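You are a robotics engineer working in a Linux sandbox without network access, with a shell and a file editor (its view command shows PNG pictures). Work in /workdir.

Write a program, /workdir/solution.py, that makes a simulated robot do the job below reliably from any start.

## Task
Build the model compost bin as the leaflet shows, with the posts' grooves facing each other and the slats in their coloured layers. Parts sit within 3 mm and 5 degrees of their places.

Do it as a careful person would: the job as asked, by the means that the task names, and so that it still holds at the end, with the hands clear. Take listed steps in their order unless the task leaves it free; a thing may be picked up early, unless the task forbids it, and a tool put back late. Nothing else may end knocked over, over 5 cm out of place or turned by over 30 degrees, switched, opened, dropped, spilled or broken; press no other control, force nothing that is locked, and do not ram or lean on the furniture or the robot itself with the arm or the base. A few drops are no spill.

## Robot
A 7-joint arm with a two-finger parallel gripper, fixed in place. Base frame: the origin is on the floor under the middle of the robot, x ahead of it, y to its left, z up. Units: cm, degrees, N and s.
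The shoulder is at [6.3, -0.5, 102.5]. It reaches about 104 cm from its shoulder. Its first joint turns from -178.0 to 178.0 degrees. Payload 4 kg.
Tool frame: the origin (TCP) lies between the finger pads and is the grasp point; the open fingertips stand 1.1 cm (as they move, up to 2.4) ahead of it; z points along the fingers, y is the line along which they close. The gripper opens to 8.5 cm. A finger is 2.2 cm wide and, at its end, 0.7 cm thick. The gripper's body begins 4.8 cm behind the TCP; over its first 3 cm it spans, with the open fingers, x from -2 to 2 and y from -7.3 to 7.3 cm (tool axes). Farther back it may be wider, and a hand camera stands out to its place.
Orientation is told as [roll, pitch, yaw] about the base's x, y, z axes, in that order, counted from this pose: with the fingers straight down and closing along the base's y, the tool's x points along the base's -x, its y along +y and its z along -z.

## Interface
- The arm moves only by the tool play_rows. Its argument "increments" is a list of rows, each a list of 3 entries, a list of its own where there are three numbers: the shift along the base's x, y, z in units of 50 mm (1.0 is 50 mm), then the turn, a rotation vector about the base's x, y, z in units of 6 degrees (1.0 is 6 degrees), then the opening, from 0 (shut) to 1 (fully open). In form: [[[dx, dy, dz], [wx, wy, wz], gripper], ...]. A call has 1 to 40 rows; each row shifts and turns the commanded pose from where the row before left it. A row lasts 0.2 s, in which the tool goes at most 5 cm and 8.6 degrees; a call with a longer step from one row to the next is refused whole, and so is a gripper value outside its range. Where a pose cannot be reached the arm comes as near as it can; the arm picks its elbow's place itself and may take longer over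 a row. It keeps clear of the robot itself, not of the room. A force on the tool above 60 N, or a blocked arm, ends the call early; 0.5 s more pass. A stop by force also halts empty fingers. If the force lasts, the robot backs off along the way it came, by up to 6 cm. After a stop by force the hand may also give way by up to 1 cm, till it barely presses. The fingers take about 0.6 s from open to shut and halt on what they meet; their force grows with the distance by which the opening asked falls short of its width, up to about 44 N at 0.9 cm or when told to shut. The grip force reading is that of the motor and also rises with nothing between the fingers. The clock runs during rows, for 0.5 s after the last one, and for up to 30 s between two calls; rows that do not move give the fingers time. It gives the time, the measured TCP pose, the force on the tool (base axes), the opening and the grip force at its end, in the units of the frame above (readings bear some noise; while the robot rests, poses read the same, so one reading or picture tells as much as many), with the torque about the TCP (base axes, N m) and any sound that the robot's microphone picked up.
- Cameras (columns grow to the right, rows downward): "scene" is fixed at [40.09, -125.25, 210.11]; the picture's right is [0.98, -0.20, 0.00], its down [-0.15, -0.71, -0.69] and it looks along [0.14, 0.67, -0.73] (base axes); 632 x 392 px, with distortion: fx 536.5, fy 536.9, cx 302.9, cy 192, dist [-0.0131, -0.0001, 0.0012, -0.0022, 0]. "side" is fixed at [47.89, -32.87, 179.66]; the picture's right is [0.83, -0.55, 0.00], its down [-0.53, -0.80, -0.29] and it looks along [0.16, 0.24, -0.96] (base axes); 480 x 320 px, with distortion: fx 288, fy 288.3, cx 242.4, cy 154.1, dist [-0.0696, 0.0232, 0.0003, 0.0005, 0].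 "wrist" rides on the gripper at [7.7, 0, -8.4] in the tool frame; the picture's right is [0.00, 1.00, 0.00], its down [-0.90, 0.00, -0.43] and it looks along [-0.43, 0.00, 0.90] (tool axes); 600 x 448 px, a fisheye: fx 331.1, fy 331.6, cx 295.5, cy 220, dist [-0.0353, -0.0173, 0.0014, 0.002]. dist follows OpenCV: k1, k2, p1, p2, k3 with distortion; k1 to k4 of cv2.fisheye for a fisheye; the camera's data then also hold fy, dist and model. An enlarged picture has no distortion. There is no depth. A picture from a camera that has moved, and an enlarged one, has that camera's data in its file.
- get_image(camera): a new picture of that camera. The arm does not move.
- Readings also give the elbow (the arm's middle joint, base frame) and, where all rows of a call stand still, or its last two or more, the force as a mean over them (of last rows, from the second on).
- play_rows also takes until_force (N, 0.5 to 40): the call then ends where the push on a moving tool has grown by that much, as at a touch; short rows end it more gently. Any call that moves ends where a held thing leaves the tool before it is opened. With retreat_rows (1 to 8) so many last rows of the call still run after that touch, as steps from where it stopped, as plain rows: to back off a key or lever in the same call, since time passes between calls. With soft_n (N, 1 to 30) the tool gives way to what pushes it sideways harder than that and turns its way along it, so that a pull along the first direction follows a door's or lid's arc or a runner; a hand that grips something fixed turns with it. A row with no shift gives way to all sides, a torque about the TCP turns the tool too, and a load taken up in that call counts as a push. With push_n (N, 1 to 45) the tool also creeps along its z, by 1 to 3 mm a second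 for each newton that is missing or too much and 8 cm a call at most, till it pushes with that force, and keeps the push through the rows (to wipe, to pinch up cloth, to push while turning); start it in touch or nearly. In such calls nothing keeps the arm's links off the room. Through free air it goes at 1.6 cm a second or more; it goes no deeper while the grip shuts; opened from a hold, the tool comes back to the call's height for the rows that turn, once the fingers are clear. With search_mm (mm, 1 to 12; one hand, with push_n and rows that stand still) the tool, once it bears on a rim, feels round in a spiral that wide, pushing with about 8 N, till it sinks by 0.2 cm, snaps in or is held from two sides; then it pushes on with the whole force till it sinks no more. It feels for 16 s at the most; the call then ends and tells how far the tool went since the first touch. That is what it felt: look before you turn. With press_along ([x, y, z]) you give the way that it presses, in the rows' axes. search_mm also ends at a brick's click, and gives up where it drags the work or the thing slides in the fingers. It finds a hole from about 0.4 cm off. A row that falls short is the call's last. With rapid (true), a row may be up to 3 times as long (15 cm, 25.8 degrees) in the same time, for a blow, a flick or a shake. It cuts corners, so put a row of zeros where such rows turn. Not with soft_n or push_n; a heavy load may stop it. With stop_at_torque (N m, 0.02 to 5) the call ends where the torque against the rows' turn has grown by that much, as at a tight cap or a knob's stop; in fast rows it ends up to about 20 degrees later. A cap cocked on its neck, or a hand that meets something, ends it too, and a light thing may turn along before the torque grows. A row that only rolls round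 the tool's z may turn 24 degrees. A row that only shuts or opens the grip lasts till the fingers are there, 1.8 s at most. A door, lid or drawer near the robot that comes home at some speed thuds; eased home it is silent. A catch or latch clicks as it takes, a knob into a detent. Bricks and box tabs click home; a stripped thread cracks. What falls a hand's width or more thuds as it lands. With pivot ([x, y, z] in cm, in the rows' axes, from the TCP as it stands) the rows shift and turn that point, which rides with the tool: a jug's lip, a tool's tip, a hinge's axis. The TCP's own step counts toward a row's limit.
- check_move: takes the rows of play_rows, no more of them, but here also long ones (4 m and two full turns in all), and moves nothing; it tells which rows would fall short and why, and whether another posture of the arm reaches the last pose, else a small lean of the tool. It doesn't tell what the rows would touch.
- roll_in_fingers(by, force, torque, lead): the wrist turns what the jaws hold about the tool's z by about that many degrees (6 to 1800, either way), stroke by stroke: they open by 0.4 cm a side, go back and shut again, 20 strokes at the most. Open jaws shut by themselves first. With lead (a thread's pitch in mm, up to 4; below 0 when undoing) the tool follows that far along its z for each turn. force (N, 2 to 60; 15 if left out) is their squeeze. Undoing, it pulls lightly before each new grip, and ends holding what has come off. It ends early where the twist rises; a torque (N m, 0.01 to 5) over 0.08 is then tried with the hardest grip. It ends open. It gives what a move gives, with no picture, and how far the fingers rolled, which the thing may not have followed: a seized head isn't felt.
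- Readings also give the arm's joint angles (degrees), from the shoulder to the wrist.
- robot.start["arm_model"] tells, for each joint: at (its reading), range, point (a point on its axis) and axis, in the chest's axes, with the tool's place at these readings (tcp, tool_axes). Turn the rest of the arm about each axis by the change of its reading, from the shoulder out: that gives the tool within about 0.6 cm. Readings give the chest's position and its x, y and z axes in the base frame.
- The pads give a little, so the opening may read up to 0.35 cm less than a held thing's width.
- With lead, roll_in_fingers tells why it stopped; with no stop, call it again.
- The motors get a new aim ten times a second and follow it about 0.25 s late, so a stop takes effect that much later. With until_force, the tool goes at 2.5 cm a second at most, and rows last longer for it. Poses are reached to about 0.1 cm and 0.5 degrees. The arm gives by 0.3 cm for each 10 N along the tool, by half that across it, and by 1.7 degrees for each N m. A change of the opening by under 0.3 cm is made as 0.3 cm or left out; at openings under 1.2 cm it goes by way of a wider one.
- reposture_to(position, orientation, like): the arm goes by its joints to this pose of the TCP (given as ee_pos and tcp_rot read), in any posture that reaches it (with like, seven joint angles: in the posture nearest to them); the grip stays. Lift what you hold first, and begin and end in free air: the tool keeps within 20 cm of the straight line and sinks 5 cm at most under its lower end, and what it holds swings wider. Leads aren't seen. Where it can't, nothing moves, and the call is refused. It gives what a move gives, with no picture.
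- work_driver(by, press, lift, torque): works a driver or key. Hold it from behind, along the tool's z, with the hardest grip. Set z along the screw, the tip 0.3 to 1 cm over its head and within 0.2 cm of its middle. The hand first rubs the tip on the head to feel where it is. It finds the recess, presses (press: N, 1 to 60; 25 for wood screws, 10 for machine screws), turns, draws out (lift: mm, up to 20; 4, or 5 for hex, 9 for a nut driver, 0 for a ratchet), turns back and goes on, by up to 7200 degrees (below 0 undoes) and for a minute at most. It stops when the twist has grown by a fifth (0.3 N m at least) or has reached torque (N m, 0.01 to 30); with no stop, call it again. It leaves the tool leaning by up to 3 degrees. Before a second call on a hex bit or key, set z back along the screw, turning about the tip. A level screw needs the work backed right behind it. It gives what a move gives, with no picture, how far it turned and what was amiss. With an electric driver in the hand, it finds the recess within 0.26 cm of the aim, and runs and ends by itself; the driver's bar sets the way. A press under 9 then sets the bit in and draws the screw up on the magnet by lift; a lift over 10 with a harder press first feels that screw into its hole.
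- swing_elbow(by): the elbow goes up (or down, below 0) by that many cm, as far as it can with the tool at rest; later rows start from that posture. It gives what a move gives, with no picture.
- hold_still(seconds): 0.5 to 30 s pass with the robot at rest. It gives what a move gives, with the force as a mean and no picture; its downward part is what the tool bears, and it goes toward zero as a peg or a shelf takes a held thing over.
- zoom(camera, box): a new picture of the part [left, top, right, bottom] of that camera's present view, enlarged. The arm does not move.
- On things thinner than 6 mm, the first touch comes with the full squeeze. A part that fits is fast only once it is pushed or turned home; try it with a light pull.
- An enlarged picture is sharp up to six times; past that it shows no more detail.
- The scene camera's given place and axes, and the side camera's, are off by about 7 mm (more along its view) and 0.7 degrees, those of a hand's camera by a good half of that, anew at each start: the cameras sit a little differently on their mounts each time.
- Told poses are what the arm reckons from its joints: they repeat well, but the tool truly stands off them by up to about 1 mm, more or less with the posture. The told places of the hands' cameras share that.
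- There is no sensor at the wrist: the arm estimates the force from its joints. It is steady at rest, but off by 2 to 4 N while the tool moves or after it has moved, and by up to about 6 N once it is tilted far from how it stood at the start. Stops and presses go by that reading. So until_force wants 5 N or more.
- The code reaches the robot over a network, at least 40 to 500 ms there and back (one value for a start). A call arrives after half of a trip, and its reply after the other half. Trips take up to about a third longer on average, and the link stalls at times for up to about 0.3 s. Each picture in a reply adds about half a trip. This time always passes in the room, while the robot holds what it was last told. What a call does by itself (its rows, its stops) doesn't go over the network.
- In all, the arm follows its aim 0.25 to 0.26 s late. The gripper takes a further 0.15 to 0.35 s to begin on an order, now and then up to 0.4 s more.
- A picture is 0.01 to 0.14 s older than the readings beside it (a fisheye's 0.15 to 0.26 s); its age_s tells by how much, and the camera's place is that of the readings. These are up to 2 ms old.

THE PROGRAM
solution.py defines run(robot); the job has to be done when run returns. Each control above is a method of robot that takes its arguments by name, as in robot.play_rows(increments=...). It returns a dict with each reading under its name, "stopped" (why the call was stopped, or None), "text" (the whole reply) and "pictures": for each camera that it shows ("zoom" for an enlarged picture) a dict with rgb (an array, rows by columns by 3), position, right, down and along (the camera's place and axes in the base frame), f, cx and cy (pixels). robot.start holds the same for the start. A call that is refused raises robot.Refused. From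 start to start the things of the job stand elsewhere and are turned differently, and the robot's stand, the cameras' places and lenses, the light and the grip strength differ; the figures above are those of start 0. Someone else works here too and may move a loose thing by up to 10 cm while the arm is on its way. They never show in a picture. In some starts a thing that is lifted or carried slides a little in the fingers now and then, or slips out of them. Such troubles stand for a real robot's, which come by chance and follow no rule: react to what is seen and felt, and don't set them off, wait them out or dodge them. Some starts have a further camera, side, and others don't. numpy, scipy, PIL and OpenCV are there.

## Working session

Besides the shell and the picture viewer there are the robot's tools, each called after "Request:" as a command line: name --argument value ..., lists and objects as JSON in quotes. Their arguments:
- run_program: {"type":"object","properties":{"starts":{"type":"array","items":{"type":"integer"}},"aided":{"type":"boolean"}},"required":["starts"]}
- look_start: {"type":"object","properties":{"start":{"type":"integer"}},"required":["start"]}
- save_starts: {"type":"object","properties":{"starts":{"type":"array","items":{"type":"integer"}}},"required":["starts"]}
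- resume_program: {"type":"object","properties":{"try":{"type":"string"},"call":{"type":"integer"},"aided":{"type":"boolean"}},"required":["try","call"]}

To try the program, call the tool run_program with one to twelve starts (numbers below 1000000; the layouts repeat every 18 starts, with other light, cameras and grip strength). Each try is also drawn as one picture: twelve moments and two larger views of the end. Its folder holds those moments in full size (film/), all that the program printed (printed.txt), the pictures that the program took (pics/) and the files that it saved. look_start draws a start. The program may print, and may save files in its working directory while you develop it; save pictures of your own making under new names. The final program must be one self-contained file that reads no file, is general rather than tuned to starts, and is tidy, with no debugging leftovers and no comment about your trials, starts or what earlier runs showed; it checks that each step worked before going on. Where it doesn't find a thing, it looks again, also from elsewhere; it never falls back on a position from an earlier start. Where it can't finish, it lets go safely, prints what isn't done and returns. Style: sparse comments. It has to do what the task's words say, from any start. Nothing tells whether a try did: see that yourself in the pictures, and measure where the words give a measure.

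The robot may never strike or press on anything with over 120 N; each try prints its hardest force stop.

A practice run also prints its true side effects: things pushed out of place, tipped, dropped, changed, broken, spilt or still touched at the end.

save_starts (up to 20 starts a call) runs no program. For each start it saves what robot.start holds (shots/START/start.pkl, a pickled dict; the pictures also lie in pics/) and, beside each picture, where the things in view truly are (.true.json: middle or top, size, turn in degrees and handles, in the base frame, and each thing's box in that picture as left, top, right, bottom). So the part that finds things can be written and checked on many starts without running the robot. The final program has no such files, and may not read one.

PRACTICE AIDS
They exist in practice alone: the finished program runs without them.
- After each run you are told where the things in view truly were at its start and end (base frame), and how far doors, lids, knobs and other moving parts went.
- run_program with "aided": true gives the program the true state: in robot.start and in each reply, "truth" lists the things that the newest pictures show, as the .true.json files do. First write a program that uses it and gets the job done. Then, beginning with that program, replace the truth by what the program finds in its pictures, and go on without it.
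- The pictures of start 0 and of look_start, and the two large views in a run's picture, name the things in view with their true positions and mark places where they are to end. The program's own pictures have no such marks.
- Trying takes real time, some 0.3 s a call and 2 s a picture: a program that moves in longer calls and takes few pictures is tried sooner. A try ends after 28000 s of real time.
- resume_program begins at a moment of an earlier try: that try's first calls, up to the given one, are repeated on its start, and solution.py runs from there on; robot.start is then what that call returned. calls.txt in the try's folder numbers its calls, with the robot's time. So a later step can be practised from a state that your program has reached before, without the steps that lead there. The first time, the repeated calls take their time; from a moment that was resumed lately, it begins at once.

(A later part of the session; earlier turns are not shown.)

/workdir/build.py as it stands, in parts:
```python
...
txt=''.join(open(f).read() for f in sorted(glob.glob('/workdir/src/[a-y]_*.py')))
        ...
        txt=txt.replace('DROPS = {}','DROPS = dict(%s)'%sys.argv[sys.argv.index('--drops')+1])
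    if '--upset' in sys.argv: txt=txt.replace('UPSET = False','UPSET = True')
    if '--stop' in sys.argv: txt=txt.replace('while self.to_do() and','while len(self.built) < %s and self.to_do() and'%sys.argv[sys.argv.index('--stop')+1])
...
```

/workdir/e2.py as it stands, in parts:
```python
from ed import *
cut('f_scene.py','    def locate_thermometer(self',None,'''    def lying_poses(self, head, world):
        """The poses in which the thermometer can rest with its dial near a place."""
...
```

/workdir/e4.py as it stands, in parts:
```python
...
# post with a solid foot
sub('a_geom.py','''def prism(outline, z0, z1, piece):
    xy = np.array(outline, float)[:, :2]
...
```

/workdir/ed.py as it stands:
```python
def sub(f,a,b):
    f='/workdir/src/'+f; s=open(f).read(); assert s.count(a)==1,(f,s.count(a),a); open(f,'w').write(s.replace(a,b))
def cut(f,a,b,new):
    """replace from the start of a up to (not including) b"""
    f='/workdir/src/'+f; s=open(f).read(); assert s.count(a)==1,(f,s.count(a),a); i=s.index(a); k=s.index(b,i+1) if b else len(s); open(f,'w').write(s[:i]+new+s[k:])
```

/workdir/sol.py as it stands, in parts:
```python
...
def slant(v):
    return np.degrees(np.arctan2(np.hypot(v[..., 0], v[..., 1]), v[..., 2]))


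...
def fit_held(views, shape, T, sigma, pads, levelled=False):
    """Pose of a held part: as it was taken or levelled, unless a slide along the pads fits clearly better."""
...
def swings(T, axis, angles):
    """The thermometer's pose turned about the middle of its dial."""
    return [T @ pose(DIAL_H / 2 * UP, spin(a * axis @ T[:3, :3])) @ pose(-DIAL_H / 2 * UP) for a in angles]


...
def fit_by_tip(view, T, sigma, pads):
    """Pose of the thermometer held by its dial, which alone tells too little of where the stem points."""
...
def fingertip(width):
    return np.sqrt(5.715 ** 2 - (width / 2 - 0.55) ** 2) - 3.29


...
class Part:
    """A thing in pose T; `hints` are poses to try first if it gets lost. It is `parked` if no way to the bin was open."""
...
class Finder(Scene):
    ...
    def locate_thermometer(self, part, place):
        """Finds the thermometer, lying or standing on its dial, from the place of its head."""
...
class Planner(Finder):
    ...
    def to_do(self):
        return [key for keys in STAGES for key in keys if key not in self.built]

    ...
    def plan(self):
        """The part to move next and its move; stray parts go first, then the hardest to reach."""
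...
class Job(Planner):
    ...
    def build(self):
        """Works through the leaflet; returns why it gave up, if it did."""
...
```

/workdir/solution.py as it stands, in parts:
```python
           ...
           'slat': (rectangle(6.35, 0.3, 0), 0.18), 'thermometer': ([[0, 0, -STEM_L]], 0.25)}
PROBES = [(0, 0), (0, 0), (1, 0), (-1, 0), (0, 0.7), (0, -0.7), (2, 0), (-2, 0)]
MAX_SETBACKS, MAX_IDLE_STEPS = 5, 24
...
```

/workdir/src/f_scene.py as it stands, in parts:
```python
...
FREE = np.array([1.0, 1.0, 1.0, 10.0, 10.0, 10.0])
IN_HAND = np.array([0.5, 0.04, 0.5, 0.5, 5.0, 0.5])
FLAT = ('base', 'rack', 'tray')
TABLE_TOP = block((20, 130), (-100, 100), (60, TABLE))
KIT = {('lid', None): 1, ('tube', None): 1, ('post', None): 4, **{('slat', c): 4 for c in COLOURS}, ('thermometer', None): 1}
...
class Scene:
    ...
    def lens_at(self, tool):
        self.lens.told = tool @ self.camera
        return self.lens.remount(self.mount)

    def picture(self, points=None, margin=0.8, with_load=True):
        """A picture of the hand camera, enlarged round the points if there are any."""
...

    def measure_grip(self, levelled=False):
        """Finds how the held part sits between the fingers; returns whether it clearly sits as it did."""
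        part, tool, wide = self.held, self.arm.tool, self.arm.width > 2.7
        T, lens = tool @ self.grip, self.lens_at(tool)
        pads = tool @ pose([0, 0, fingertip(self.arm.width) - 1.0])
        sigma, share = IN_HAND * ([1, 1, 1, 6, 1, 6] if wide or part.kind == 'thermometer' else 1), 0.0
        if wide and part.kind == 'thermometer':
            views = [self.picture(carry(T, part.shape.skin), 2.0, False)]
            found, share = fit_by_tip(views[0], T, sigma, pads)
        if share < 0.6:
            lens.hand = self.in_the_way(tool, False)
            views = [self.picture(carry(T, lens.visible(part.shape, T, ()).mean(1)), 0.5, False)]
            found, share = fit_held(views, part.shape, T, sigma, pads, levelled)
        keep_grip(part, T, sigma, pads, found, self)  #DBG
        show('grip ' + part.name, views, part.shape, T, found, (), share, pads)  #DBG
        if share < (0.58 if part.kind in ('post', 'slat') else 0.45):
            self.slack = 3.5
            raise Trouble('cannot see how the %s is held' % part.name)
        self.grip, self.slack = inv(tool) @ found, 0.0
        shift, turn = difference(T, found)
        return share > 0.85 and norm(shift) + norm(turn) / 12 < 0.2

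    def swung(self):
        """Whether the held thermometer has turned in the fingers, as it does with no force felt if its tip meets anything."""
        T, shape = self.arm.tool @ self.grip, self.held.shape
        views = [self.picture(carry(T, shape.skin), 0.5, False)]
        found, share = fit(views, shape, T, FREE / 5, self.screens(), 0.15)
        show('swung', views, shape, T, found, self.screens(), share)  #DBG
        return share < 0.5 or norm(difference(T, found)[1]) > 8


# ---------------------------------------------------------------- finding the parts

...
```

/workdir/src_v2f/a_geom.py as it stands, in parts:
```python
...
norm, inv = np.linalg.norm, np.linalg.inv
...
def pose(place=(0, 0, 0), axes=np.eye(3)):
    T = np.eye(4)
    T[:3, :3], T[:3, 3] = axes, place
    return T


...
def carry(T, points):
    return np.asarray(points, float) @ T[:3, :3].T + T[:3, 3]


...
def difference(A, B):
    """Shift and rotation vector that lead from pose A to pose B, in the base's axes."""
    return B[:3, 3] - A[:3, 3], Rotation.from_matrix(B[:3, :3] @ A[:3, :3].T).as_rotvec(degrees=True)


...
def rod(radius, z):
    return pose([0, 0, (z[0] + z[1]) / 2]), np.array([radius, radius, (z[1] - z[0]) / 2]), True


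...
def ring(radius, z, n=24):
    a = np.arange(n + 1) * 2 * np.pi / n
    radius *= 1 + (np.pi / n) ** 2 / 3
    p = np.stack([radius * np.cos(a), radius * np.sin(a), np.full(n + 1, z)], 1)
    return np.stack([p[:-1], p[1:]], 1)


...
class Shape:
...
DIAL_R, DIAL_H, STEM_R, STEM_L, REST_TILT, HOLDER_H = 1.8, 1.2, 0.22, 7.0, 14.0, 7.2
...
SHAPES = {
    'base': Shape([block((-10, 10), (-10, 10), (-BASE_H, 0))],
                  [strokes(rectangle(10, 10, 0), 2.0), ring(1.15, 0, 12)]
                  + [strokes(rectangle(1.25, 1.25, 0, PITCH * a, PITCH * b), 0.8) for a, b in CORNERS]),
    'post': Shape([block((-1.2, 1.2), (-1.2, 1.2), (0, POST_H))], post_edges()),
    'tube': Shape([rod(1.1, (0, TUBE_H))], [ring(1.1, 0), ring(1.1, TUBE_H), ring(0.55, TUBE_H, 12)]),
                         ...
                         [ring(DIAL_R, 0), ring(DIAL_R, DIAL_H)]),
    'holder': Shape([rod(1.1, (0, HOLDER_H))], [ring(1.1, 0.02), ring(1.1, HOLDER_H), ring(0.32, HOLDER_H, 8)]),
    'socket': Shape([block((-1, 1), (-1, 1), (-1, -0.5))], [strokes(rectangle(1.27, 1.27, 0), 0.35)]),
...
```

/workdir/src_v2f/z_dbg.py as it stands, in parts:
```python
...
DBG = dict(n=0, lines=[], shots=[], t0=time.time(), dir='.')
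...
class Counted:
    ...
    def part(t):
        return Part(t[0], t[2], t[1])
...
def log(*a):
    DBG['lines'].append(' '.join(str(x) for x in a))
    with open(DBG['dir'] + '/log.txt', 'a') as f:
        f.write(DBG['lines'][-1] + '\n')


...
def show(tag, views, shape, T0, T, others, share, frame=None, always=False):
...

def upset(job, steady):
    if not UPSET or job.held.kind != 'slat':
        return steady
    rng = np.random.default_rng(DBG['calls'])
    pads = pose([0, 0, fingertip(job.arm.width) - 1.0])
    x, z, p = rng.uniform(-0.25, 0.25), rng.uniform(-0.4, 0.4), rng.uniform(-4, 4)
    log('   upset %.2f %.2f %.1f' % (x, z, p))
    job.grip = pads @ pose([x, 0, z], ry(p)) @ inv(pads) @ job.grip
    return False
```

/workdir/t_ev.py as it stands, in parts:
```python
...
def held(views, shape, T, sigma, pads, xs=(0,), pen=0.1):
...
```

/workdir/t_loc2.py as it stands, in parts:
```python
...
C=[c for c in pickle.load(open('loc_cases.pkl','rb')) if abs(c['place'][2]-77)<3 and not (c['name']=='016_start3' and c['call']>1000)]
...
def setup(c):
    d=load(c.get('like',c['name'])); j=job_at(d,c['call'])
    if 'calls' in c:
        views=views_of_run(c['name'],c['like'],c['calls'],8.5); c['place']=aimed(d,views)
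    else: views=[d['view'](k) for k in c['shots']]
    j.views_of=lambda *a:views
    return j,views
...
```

```bash
cat /tmp/bash_jobs.1000/ca63741063cd/stdout /tmp/bash_jobs.1000/ca63741063cd/stderr
```

```text
2331 lines
1 015_start10 0 was 0.71 None now True 0.72 m58 [-0.   -0.    0.01] [ 0.42  0.91 -0.03]
2 015_start10 563 was 0.67 None now True 0.68 m51 [-0.    0.01  0.01] [ 0.41  0.91 -0.02]
7 015_start2 72 was 0.72 None now False 0.54 m24 [-0.11  0.16 -0.25] [ 0.55 -0.8   0.25]
8 015_start3 0 was 0.76 None now True 0.76 m50 [-0.01 -0.    0.  ] [-0.98 -0.18 -0.04]
9 015_start3 146 was 0.80 None now True 0.80 m56 [-0.    0.   -0.02] [-0.98 -0.18 -0.03]
10 015_start3 218 was 0.78 None now True 0.80 m55 [-0.   -0.   -0.01] [-0.98 -0.18 -0.04]
11 015_start3 264 was 0.78 None now True 0.76 m52 [-0.   -0.   -0.02] [-0.98 -0.18 -0.04]
12 015_start3 310 was 0.80 None now True 0.82 m59 [-0.01  0.    0.01] [-0.98 -0.18 -0.04]
15 015_start5 0 was 0.64 None now True 0.73 m58 [-0.01  0.04  0.01] [-0.91 -0.3   0.27]
16 015_start5 226 was 0.74 None now True 0.77 m65 [-0.   -0.02 -0.02] [-0.91 -0.3   0.28]
17 015_start5 290 was 0.68 None now True 0.62 m42 [0.02 0.07 0.44] [-0.91 -0.3   0.28]
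21 015_start5 390 was 0.67 None now True 0.65 m46 [-0.02 -0.02  0.07] [-0.91 -0.3   0.28]
29 016_start3 0 was 0.79 [-0.98 -0.18 -0.04] now True 0.77 m52 [ 0.   -0.   -0.01] [-0.98 -0.18 -0.04]
40 017_start10 0 was 0.78 [ 0.41  0.91 -0.03] now True 0.79 m67 [-0. -0. -0.] [ 0.41  0.91 -0.03]
43 017_start13 0 was 0.66 [ 0.01  1.   -0.03] now True 0.68 m50 [-0.    0.   -0.01] [ 0.01  1.   -0.03]
44 017_start3 0 was 0.77 [-0.98 -0.18 -0.03] now True 0.77 m54 [ 0. -0.  0.] [-0.98 -0.18 -0.03]
48 017_start5 0 was 0.79 [-0.91 -0.3   0.28] now True 0.79 m67 [ 0.   -0.    0.01] [-0.91 -0.3   0.27]
63 019_start2 0 was 0.82 [ 0.52 -0.75  0.4 ] now True 0.82 m72 [-0. -0. -0.] [ 0.53 -0.75  0.4 ]
66 019_start9 0 was 0.78 [ 0.81  0.58 -0.03] now True 0.75 m55 [-0.01  0.01 -0.01] [ 0.81  0.58 -0.03]
69 020_start39 0 was 0.81 [-0.98 -0.18 -0.03] now True 0.81 m59 [ 0. -0.  0.] [-0.98 -0.18 -0.03]
72 020_start41 0 was 0.86 [-0.92 -0.29  0.27] now True 0.86 m78 [ 0.   -0.   -0.02] [-0.92 -0.29  0.27]
75 020_start43 658 was 0.51 [0.94 0.11 0.33] now True 0.72 m57 [-0.14 -0.26  0.33] [0.96 0.14 0.24]
78 020_start49 0 was 0.71 [-0.01  1.   -0.02] now True 0.76 m59 [-0.01 -0.   -0.06] [ 0.01  1.   -0.02]
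81 021_start57 0 was 0.77 [-0.98 -0.18 -0.03] now True 0.74 m52 [ 0.02  0.01 -0.03] [-0.98 -0.18 -0.04]
84 021_start59 0 was 0.75 [-0.91 -0.3   0.28] now True 0.75 m63 [ 0.01 -0.01  0.05] [-0.91 -0.3   0.27]
88 021_start62 0 was 0.56 [-0.36  0.93  0.07] now True 0.71 m54 [-0.07  0.24  0.11] [-0.35  0.91  0.24]
92 021_start63 0 was 0.84 [ 0.81  0.58 -0.03] now True 0.83 m65 [-0.    0.01  0.  ] [ 0.81  0.58 -0.03]
95 021_start64 0 was 0.76 [ 0.42  0.91 -0.03] now True 0.76 m64 [ 0.  0. -0.] [ 0.42  0.91 -0.03]
99 021_start67 0 was 0.65 [ 0.01  1.   -0.03] now True 0.73 m59 [-0.02  0.   -0.02] [ 0.01  1.   -0.02]
105 022_start74 0 was 0.73 [ 0.53 -0.75  0.4 ] now True 0.74 m60 [-0.01 -0.01  0.02] [ 0.54 -0.74  0.39]
106 022_start75 0 was 0.76 [-0.98 -0.18 -0.03] now True 0.74 m48 [-0. -0. -0.] [-0.98 -0.18 -0.03]
109 022_start77 0 was 0.75 [-0.91 -0.29  0.28] now True 0.77 m66 [-0.    0.    0.04] [-0.91 -0.3   0.28]
114 022_start83 583 was 0.58 [-0.5  -0.86  0.13] now True 0.64 m44 [-0.04 -0.09 -0.06] [-0.49 -0.85  0.19]
119 022_start87 560 was 0.60 [-0.49 -0.87 -0.04] now True 0.60 m38 [ 0.    0.01 -0.02] [-0.49 -0.87 -0.04]
123 028_start81 0 was 0.78 [ 0.81  0.58 -0.03] now True 0.75 m54 [ 0.01 -0.02  0.02] [ 0.81  0.58 -0.03]
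126 028_start82 0 was 0.84 [ 0.41  0.91 -0.03] now True 0.84 m76 [0. 0. 0.] [ 0.41  0.91 -0.03]
128 028_start85 0 was 0.75 [ 0.01  1.   -0.02] now True 0.75 m57 [ 0. -0.  0.] [ 0.01  1.   -0.02]
136 028_start91 664 was 0.73 [-0.49 -0.87 -0.03] now True 0.71 m56 [ 0. -0. -0.] [-0.49 -0.87 -0.03]
138 028_start92 0 was 0.86 [ 0.52 -0.76  0.39] now True 0.85 m76 [-0.    0.01  0.  ] [ 0.52 -0.76  0.39]
139 028_start93 0 was 0.72 [-0.98 -0.18 -0.03] now True 0.74 m52 [0. 0. 0.] [-0.98 -0.18 -0.03]
142 028_start95 0 was 0.85 [-0.91 -0.3   0.28] now True 0.86 m80 [-0.01  0.01 -0.02] [-0.92 -0.3   0.27]
143 030_start100 0 was 0.82 [-0.42 -0.91  0.02] now True 0.84 m76 [-0.49 -1.1   0.02] [ 0.42  0.91 -0.02]
144 030_start100 595 was 0.80 [-0.42 -0.91  0.04] now True 0.78 m61 [-0.49 -1.09  0.01] [ 0.42  0.91 -0.03]
148 029_start100 9999 was 0.00 None now True 0.81 m61 [ 55.66 -17.89  90.34] [0.59 0.65 0.48]
149 029_start100 9999 was 0.00 None now True 0.75 m56 [ 55.66 -17.89  90.22] [0.6  0.64 0.48]
150 029_start101 9999 was 0.00 None now True 0.74 m57 [60.78 -3.17 90.71] [ 0.01 -0.81  0.58]
time 11.965206162029544 26.915488719940186 151

real	15m11.884s
user	28m0.303s
sys	0m15.546s
```

View /workdir/view/t.png

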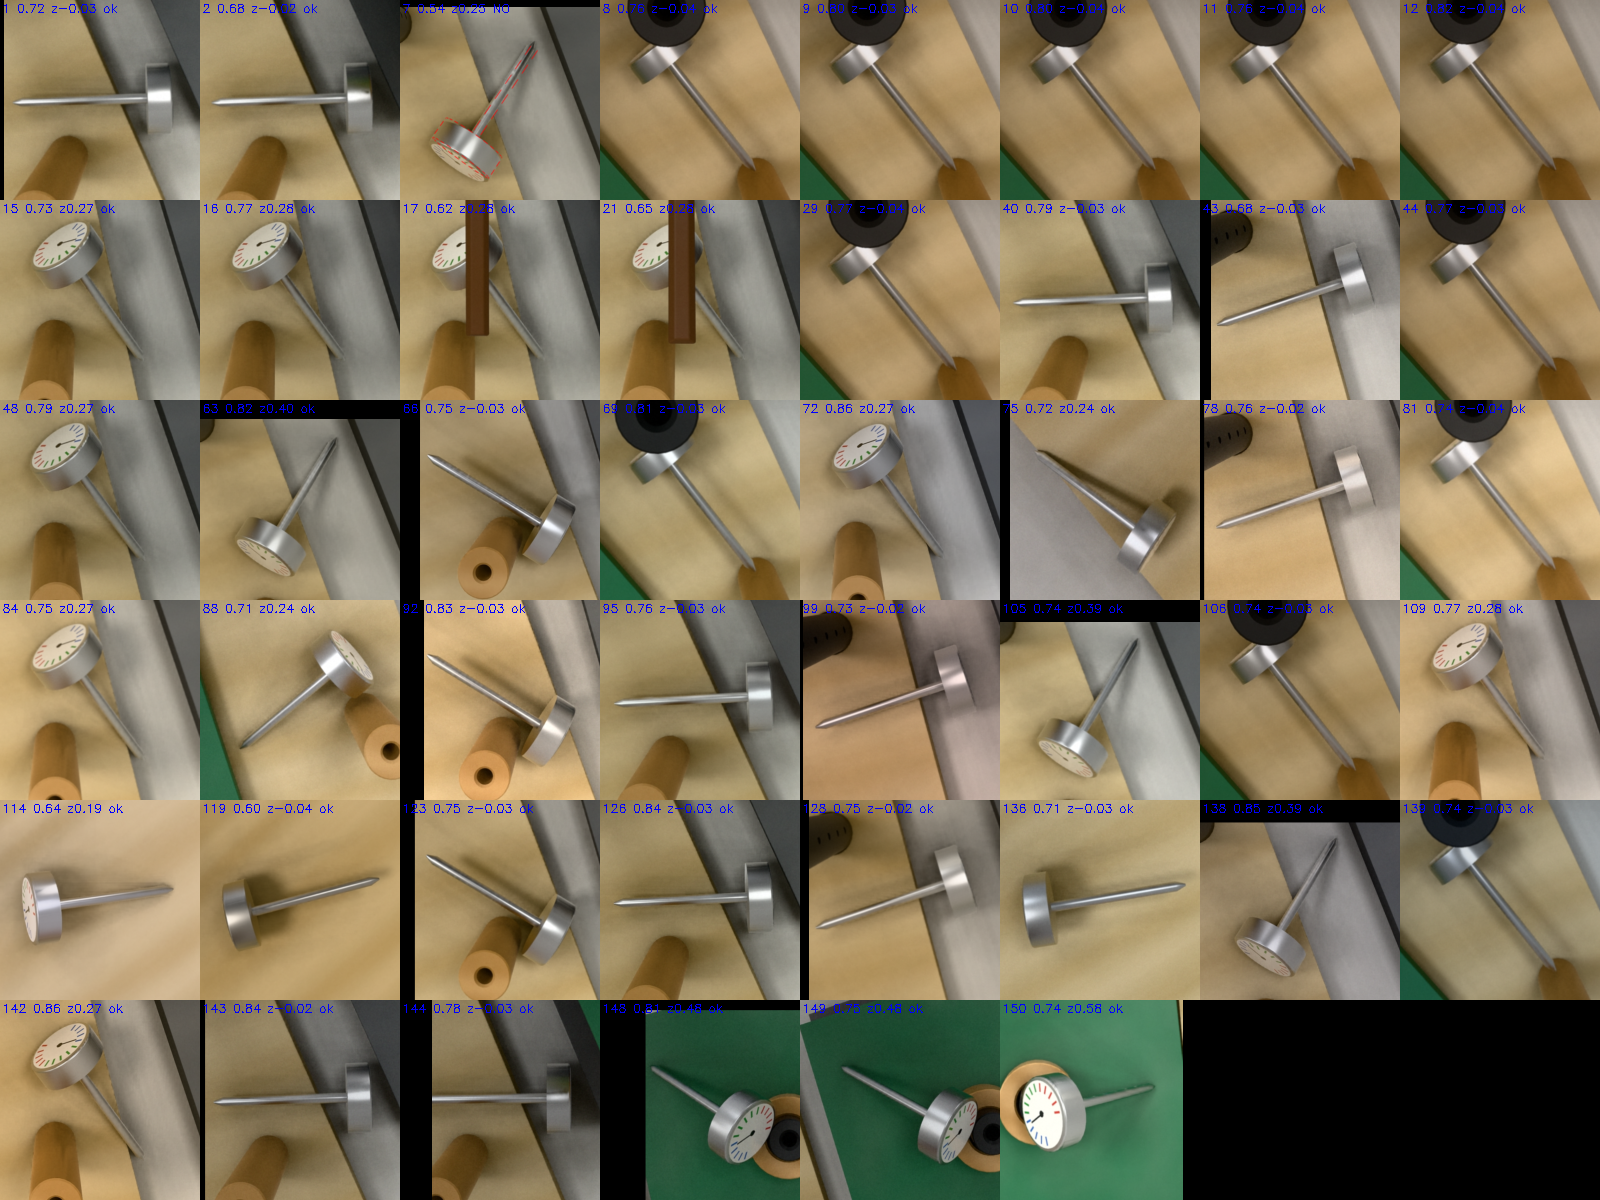

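```bash
cd /workdir && cat > t_loc3.py <<'EOF'
from t_loc2 import *
for i in (144,148,150):
    c=C[i]; j,views=setup(c); part=Part('thermometer',np.eye(4))
    print(j.locate_thermometer(part,c['place']), len(j.built), j.to_do())
    j.arm.width=8.5; t=time.time()
    try:
        p,m=j.plan()
        if isinstance(m,Drag): print('drag',m)
        else: print('%.1f'%m[0],m[3].key,m[1].width,'leans',[180-slant(T[:3,2]) for T in (p.T@m[1].G,m[2]@m[1].G)],time.time()-t)
    except Trouble as e: print(e)
EOF
export OMP_NUM_THREADS=1 OPENBLAS_NUM_THREADS=1; time python t_loc3.py; grep -n "call" runs/030_start101/log.txt | tail -4 | cut -c1-220;  grep -n "call" runs/030_start100/log.txt | tail -4 | cut -c1-220
```

```text
True 18 [('thermometer',)]
drag Drag(at=array([[  0.25,   0.97,   0.04,  63.83],
       [  0.95,  -0.26,   0.17, -28.23],
       [  0.17,   0.  ,  -0.98,  80.23],
       [  0.  ,   0.  ,   0.  ,   1.  ]]), shift=array([-6.,  0.,  0.]))
True 18 [('thermometer',)]
3.4 ('thermometer',) 3.6 leans [np.float64(43.2071053698854), np.float64(18.0)] 0.10893368721008301
True 18 [('thermometer',)]
2.6 ('thermometer',) 3.6 leans [np.float64(42.546545246739896), np.float64(12.0)] 0.14268207550048828
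598:== ('slat', 1, 2) yellow slat [48.3  31.51 76.01] z0 cost 0.0 leans 0 0 w 0.6 [0.   0.   3.82] t 1032.0 real 862 call 505
619:== ('lid',) lid [ 64.9  -41.36  76.82] z0 cost 0.2 leans 5 5 w 4.4 [0.   0.1  3.33] t 1075.4 real 898 call 529
642:== rest z100 [ 61.98 -40.19] thermometer [ 65.1  -16.34  77.92] z180 cost 20.0 leans -35 45 w 0.4 [ 0.24  0.9  -3.72] t 1131.2 real 950 call 555
658:== ('thermometer',) thermometer [ 63.74 -37.31  76.5 ] z77 cost 5.7 leans -5 72 w 3.6 [-1.22  0.    1.7 ] t 1201.0 real 1011 call 587
598:== ('slat', 3, 2) yellow slat [42.78 21.52 76.01] z0 cost 0.1 leans 0 0 w 0.6 [0.   0.   3.82] t 1175.9 real 962 call 546
617:== ('lid',) lid [ 60.85 -49.88  76.89] z0 cost 0.4 leans 10 10 w 4.4 [0.2  0.05 3.51] t 1230.2 real 1007 call 571
640:TROUBLE Trouble('the hand cannot get at the thermometer') t 1278.8 call 595 [ 54.04 -20.23  97.45]
643:TROUBLE Trouble('the hand cannot get at the thermometer') t 1306.3 call 607 [ 64.19 -24.4   91.71]
real	0m49.086s
user	0m48.706s
sys	0m0.280s
```

```bash
cd /workdir && python build.py --resume 030_start101 587 && sed -i 's/^PROBES = \[(0, 0),/PROBES = [(3.4, 0),/' solution.py && grep -n "^PROBES\|^MAX_SET" solution.py
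```

```text
state of call 587 built 18
2331 lines
1907:PROBES = [(3.4, 0), (0, 0), (1, 0), (-1, 0), (0, 0.7), (0, -0.7), (2, 0), (-2, 0)]
1908:MAX_SETBACKS, MAX_IDLE_STEPS = 5, 24
```

Request:
resume_program --try "030_start101" --call 587

```text
start 101: the program ran to its end; ended at 1267 s after 41 calls; force stops 0; side effects: none; picture: runs/031_start101/film.png
truly, at the start (base frame, cm): compost bin base middle [60.8, -4.2, 75.1], turned -90.0 degrees; brown slat middle [67.9, 15.3, 76.0], turned -92.0 degrees; brown slat middle [72.9, 15.1, 76.0], turned -92.0 degrees; brown slat middle [47.9, 15.9, 76.0], turned -92.0 degrees; brown slat middle [52.9, 15.7, 76.0], turned -92.0 degrees; green slat middle [53.4, 31.4, 76.0], turned -92.0 degrees; green slat middle [58.4, 31.3, 76.0], turned -92.0 degrees; green slat middle [63.4, 31.1, 76.0], turned -92.0 degrees; green slat middle [62.9, 15.4, 76.0], turned -92.0 degrees; yellow slat middle [48.4, 31.6, 76.0], turned -92.0 degrees; yellow slat middle [73.4, 30.8, 76.0], turned -92.0 degrees; yellow slat middle [57.9, 15.6, 76.0], turned -92.0 degrees; yellow slat middle [68.4, 31.0, 76.0], turned -92.0 degrees; grooved post middle [48.2, -23.4, 79.9], turned 3.0 degrees; grooved post middle [48.5, -30.2, 79.9], turned -87.0 degrees; grooved post middle [48.8, -37.0, 79.9], turned -177.0 degrees
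truly, at the end (base frame, cm): compost bin base middle [60.8, -4.2, 75.1], turned -90.0 degrees; brown slat middle [67.9, -4.2, 77.8], turned -90.0 degrees; brown slat middle [53.8, -4.3, 77.8], turned -90.0 degrees; brown slat middle [60.7, 2.7, 77.8], turned 0.0 degrees; brown slat middle [60.8, -11.2, 77.8], turned 0.0 degrees; green slat middle [60.8, 2.7, 81.0], turned 0.0 degrees; green slat middle [67.9, -4.2, 81.0], turned 90.0 degrees; green slat middle [53.8, -4.3, 81.0], turned -90.0 degrees; green slat middle [60.8, -11.2, 81.0], turned -180.0 degrees; yellow slat middle [67.9, -4.3, 84.2], turned -89.0 degrees; yellow slat middle [53.8, -4.3, 84.2], turned 90.0 degrees; yellow slat middle [60.8, 2.7, 84.2], turned -180.0 degrees; yellow slat middle [60.8, -11.3, 84.2], turned 180.0 degrees; grooved post middle [67.9, -11.2, 80.3], turned 90.0 degrees; grooved post middle [53.8, 2.7, 80.3], turned -90.0 degrees; grooved post middle [67.8, 2.8, 80.3], turned -180.0 degrees
built 19 real 66 s waiting 62 sim 1267.2 pics 11
```

```bash
cd /workdir && cut -c1-200 runs/031_start101/log.txt; cat > fm.py <<'EOF'
import sys,glob,cv2,numpy as np
run=sys.argv[1]; lo=int(sys.argv[2]) if len(sys.argv)>2 else 0; hi=int(sys.argv[3]) if len(sys.argv)>3 else 999
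ims=[cv2.imread(f) for f in sorted(glob.glob(f'runs/{run}/f[0-9]*.jpg')) if lo<=int(f[-7:-4])<=hi]
ims=[cv2.resize(im[:,:im.shape[0]] if im.shape[1]>1.5*im.shape[0] else im,(320,320),interpolation=cv2.INTER_AREA) for im in ims]
n=5; ims+=[ims[0]*0]*(-len(ims)%n)
cv2.imwrite('view/t.png',np.vstack([np.hstack(ims[k:k+n]) for k in range(0,len(ims),n)]))
EOF
python fm.py 031_start101
```

```text
== ('thermometer',) thermometer [ 63.74 -37.31  76.5 ] z77 cost 5.7 leans -5 72 w 3.6 [-1.22  0.    1.7 ] t 1201.1 real 1 call 1
  [001] refit thermometer share 0.86 shot 2 [ 62.48 -39.4   77.02] -120.2 moved [ 0.02  0.09 -0.08  0.13 -0.08  0.17]
  [002] refit thermometer share 0.92 shot 3 [ 62.49 -39.41  76.93] -120.2 moved [ 0.01 -0.01 -0.09  0.14 -0.08 -0.02]
  closed 3.55 43.1 [1.2 1.8 0.5] [-0.02  0.04 -0.01 -0.04 -0.09 -0.38]
   carry 25 heights 3.0 4.5 18.3
  [003] refit tube share 0.97 shot 4 [60.73 -4.29 74.78] -62.8 moved [-0.01 -0.06  0.08 -0.07 -0.    0.01]
     by tip [('0.67', '0.5'), ('0.00', '9.8'), ('0.00', '11.4'), ('0.00', '-17.2'), ('0.00', '-19.1'), ('0.00', '44.1'), ('0.00', '40.0')]
  [004] grip thermometer share 0.67 shot 5 [56.65 -4.64 98.33] -90.5 moved [-0.28  0.07  0.5  -0.68  0.47 -0.24]
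   settled 0 0.034
    h 6.55 [ 0.01  0.06  0.03  0.02 -0.38 -0.06] [1.6 3.2 1.1] [0.42, 0.11, -0.17]
   !! t 1231.1 stopped in row 8: the force on the tool changed by as much as was asked; the commanded pose now lies on the row's line, as far along as the tool got []
    h 4.95 [0. 0. 0. 0. 0. 0.] [3.3 5.  1.8] [0.25, 0.25, -0.68]
  lowered to 5.66 (3.4, 0)
     by tip [('0.70', '-5.3'), ('0.00', '13.8'), ('0.00', '11.7'), ('0.62', '-10.8'), ('0.51', '-6.7'), ('0.00', '22.3'), ('0.00', '20.0')]
  [005] grip thermometer share 0.70 shot 6 [ 60.72  -3.17 100.15] -90.2 moved [ 0.22  0.07 -0.01 -0.21 -5.3   0.24]
  [006] refit tube share 0.91 shot 7 [60.65 -4.3  74.87] -62.8 moved [-0.08 -0.    0.09 -0.15  0.07  0.02]
     by tip [('0.69', '5.1'), ('0.64', '5.2'), ('0.64', '5.1'), ('0.00', '-21.5'), ('0.00', '-19.7'), ('0.00', '45.9'), ('0.00', '47.9')]
  [007] grip thermometer share 0.69 shot 8 [56.75 -4.46 98.46] -89.8 moved [-0.19 -0.04  0.04 -0.12  5.1  -0.46]
   settled 0 0.054
    h 6.55 [ 0.09 -0.   -0.04 -0.08 -0.08 -0.01] [2.  4.4 0.1] [0.15, 0.23, -0.42]
    h 4.95 [ 0.01 -0.04 -0.1  -0.08 -0.08 -0.01] [1.9 4.1 1. ] [0.32, 0.28, -0.23]
  [008] swung share 0.73 shot 9 [60.71 -4.22 94.2 ] -89.9 moved [-0.    0.05  0.09  1.84  0.75  0.  ]
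    h 3.35 [-0.01 -0.03 -0.12 -0.08 -0.08 -0.11] [0.4 3.5 1.4] [0.41, 0.19, -0.15]
  [009] swung share 0.62 shot 10 [60.7  -4.29 92.47] -90.0 moved [ 0.01 -0.03 -0.02 -0.32  0.08  0.  ]
    h 1.75 [ 0.04 -0.03 -0.16 -0.08 -0.04 -0.11] [3.1 4.2 2.5] [0.55, 0.18, -0.5]
    h -0.25 [ 0.03 -0.04 -0.13 -0.08 -0.08 -0.01] [2.8 5.5 2.2] [0.29, 0.23, -0.4]
  lowered to -0.33 (0, 0)
   off [ 0.03  0.01 -0.16] [-0.08 -0.08 -0.11] [37.1, 60.0, 22.6, 70.6, 45.6, 86.6, -127.8]
  [010] refit thermometer share 0.95 shot 11 [60.76 -4.17 89.11] -89.8 moved [ 0.06  0.06 -0.1  -0.28  0.01  0.06]
  adopted ('thermometer',) 0.15 [ 0.06  0.06 -0.1  -0.28  0.01  0.06]
```

View /workdir/view/t.png

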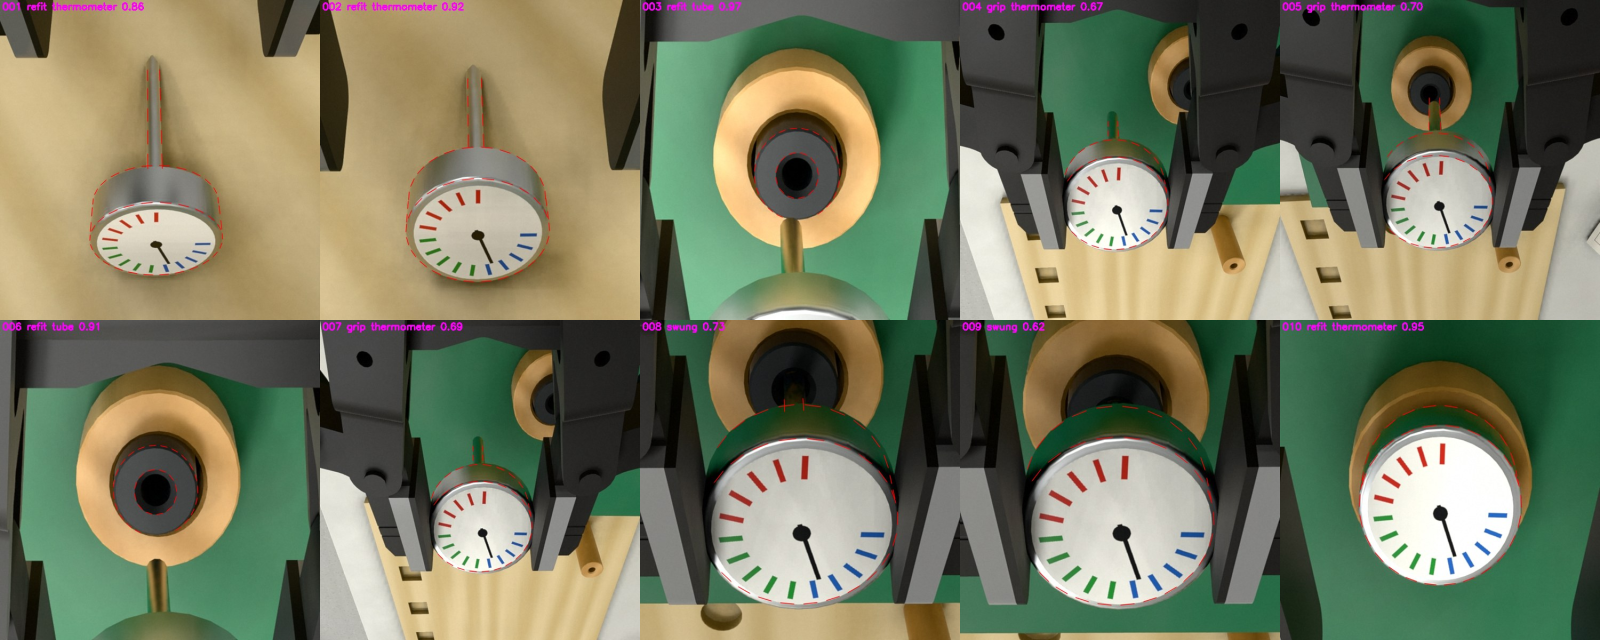

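```bash
cd /workdir && cat > e3.py <<'EOF'
from ed import *
sub('f_scene.py','''            views = [self.picture(carry(T, part.shape.skin), 2.0, False)]
            found, share = fit_by_tip(views[0], T, sigma, pads)
        if share < 0.6:
''','''            views = [self.picture(carry(T, np.r_[part.shape.skin, ring(2.5, -STEM_L, 8)[:, 0]]), 0.5, False)]
            found, share = fit_by_tip(views[0], T, sigma, pads)
        if share < 0.5:
''')
cut('f_scene.py','    def swung(self)','# ---------------------------------------------------------------- finding the parts','''    def swung(self):
        """Whether the held thermometer has turned in the fingers, as it may with no force felt if its tip misses the tube."""
        T, shape = self.arm.tool @ self.grip, SHAPES['dial']
        views = [self.picture(carry(T, shape.skin), 0.8, False)]
        found, share = fit_held(views, shape, T, IN_WIDE_HAND, self.pads())
        show('swung', views, shape, T, found, (), share, self.pads())  #DBG
        return norm(difference(T, found)[1]) > 11


''')
sub('f_scene.py','''        part, tool, wide = self.held, self.arm.tool, self.arm.width > 2.7
        T, lens = tool @ self.grip, self.lens_at(tool)
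        pads = tool @ pose([0, 0, fingertip(self.arm.width) - 1.0])
        sigma, share = IN_HAND * ([1, 1, 1, 6, 1, 6] if wide or part.kind == 'thermometer' else 1), 0.0
''','''        part, tool, pads, wide = self.held, self.arm.tool, self.pads(), self.arm.width > 2.7
        T, lens, share = tool @ self.grip, self.lens_at(tool), 0.0
        sigma = IN_WIDE_HAND if wide or part.kind == 'thermometer' else IN_HAND
''')
sub('f_scene.py','''    def measure_grip(self''','''    def pads(self):
        return self.arm.tool @ pose([0, 0, fingertip(self.arm.width) - 1.0])

    def measure_grip(self''')
sub('f_scene.py','''IN_HAND = np.array([0.5, 0.04, 0.5, 0.5, 5.0, 0.5])
''','''IN_HAND = np.array([0.5, 0.04, 0.5, 0.5, 5.0, 0.5])
IN_WIDE_HAND = IN_HAND * [1, 1, 1, 6, 1, 6]
''')
sub('a_geom.py','''    'holder': Shape(''','''    'dial': Shape([rod(DIAL_R, (0, DIAL_H))], [ring(DIAL_R, 0), ring(DIAL_R, DIAL_H)]),
    'holder': Shape(''')
sub('z_dbg.py','''def upset(job, steady):
''','''SWINGS = []


def upset(job, steady):
    if job.held.kind == 'thermometer' and SWINGS:
        a = SWINGS.pop(0)
        log('   HARNESS swing', a)
        job.grip = swings(job.grip, np.array([0, 1.0, 0]), [a])[0]
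''')
sub('../build.py','''    if '--upset' in sys.argv:''','''    if '--swings' in sys.argv: txt=txt.replace('SWINGS = []','SWINGS = [%s]'%sys.argv[sys.argv.index('--swings')+1])
    if '--upset' in sys.argv:''')
EOF
python e3.py && python build.py --resume 030_start101 587 --swings "-8"
```

```text
state of call 587 built 18
2342 lines
```

Request:
resume_program --try "030_start101" --call 587

```text
start 101: the program ran to its end; ended at 1266 s after 39 calls; force stops 0; side effects: none; picture: runs/032_start101/film.png
truly, at the start (base frame, cm): compost bin base middle [60.8, -4.2, 75.1], turned -90.0 degrees; brown slat middle [67.9, 15.3, 76.0], turned -92.0 degrees; brown slat middle [72.9, 15.1, 76.0], turned -92.0 degrees; brown slat middle [47.9, 15.9, 76.0], turned -92.0 degrees; brown slat middle [52.9, 15.7, 76.0], turned -92.0 degrees; green slat middle [53.4, 31.4, 76.0], turned -92.0 degrees; green slat middle [58.4, 31.3, 76.0], turned -92.0 degrees; green slat middle [63.4, 31.1, 76.0], turned -92.0 degrees; green slat middle [62.9, 15.4, 76.0], turned -92.0 degrees; yellow slat middle [48.4, 31.6, 76.0], turned -92.0 degrees; yellow slat middle [73.4, 30.8, 76.0], turned -92.0 degrees; yellow slat middle [57.9, 15.6, 76.0], turned -92.0 degrees; yellow slat middle [68.4, 31.0, 76.0], turned -92.0 degrees; grooved post middle [48.2, -23.4, 79.9], turned 3.0 degrees; grooved post middle [48.5, -30.2, 79.9], turned -87.0 degrees; grooved post middle [48.8, -37.0, 79.9], turned -177.0 degrees
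truly, at the end (base frame, cm): compost bin base middle [60.8, -4.2, 75.1], turned -90.0 degrees; brown slat middle [53.8, -4.3, 77.8], turned -90.0 degrees; brown slat middle [60.8, -11.2, 77.8], turned 0.0 degrees; green slat middle [53.8, -4.3, 81.0], turned -90.0 degrees; green slat middle [60.8, -11.2, 81.0], turned -180.0 degrees; yellow slat middle [53.8, -4.3, 84.2], turned 90.0 degrees; grooved post middle [67.9, -11.2, 80.3], turned 90.0 degrees; grooved post middle [53.8, 2.7, 80.3], turned -90.0 degrees; grooved post middle [53.8, -11.3, 80.3], turned 0.0 degrees; air pipe middle [60.9, -4.2, 82.0], turned -154.0 degrees; compost bin lid middle [60.9, -4.2, 87.0], turned -180.0 degrees; compost thermometer middle [60.8, -4.1, 86.4], turned 136.0 degrees; slat board middle [60.6, 23.4, 74.6], turned -92.0 degrees; compost bin leaflet middle [94.2, -8.5, 87.3], turned -106.0 degrees; post board middle [60.5, -34.4, 78.2], turned -87.0 degrees
built 19 real 58 s waiting 52 sim 1265.7 pics 11
```

```bash
cd /workdir && r=$(ls runs | tail -1); cut -c1-200 runs/$r/log.txt; python fm.py $r
```

```text
== ('thermometer',) thermometer [ 63.74 -37.31  76.5 ] z77 cost 5.7 leans -5 72 w 3.6 [-1.22  0.    1.7 ] t 1201.1 real 1 call 1
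  [001] refit thermometer share 0.74 shot 2 [ 62.49 -39.45  77.04] -120.1 moved [ 0.03  0.04 -0.06  0.17 -0.1   0.29]
  [002] refit thermometer share 0.81 shot 3 [ 62.47 -39.4   76.96] -120.2 moved [-0.02  0.05 -0.07  0.1  -0.06 -0.05]
  closed 3.55 43.1 [-3.6  2.3  4.6] [ 0.   -0.04  0.04  0.19  0.   -0.38]
   carry 25 heights 3.0 4.6 18.3
  [003] refit tube share 0.97 shot 4 [60.73 -4.29 74.77] -62.8 moved [-0.01 -0.07  0.08 -0.06  0.01  0.01]
     by tip [('0.89', '0.7'), ('0.00', '11.9'), ('0.00', '10.0'), ('0.00', '-17.5'), ('0.00', '-19.2'), ('0.00', '43.9'), ('0.00', '42.3')]
  [004] grip thermometer share 0.89 shot 5 [56.7  -4.42 98.65] -90.0 moved [-0.03  0.01  0.2  -0.32  0.67 -0.19]
   HARNESS swing -8
   settled 0 0.062
    h 6.55 [-0.04 -0.04  0.36 -0.39 -0.41  0.24] [0.8 5.2 9.1] [0.44, 0.14, -0.14]
  lowered to 6.94 (0, 0)
     by tip [('0.60', '3.4'), ('0.68', '6.4'), ('0.60', '4.3'), ('0.56', '-18.4'), ('0.53', '-18.8'), ('0.00', '18.3'), ('0.00', '19.9')]
  [005] grip thermometer share 0.68 shot 6 [60.75 -5.19 99.06] -90.3 moved [-0.81  0.06  0.97 -0.32  6.39  1.33]
  [006] refit tube share 0.97 shot 7 [60.71 -4.3  74.79] -62.8 moved [-0.02 -0.    0.02 -0.05  0.01  0.01]
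     by tip [('0.97', '1.7'), ('0.00', '15.6'), ('0.00', '13.8'), ('0.00', '-17.9'), ('0.00', '-19.8'), ('0.00', '21.9'), ('0.00', '24.0')]
  [007] grip thermometer share 0.97 shot 8 [56.68 -3.57 99.8 ] -89.4 moved [ 0.74 -0.03 -1.09 -0.03  1.73 -1.21]
   settled 0 0.011
    h 6.55 [-0.02  0.03  0.02 -0.1  -0.32 -0.08] [2.1 2.6 0.9] [0.57, 0.23, -0.37]
    h 4.95 [-0.02  0.01 -0.03 -0.1  -0.32 -0.18] [2.7 4.2 0.1] [0.27, 0.33, -0.44]
     tight 0.88 loose 0.94 [ 0.02  0.01  0.01  0.33 -2.04  1.79]
  [008] swung share 0.94 shot 9 [60.77 -4.21 94.17] -90.2 moved [ 0.02  0.01  0.01  0.33 -2.04  1.79]
    h 3.35 [-0.04  0.02 -0.09 -0.1  -0.32 -0.08] [2.  3.7 1.9] [0.51, 0.25, -0.34]
     tight 0.91 loose 0.91 [ 0.05  0.01  0.01  0.12 -2.14  1.27]
  [009] swung share 0.91 shot 10 [60.74 -4.25 92.48] -89.8 moved [-0.01 -0.    0.02  0.24 -0.19  0.41]
    h 1.75 [-0.03  0.02 -0.1  -0.1  -0.32 -0.08] [2.5 3.2 0.9] [0.58, 0.14, -0.51]
    h -0.25 [ 0.02  0.01  0.27 -0.31 -0.41 -0.19] [1.7 5.1 6.5] [0.23, 0.38, -0.43]
  lowered to 0.06 (0, 0)
  [010] refit thermometer share 0.97 shot 11 [60.76 -4.27 89.15] -89.8 moved [ 0.01 -0.02 -0.06 -0.22 -0.04 -0.  ]
  adopted ('thermometer',) 0.09 [ 0.01 -0.02 -0.06 -0.22 -0.04 -0.  ]
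```

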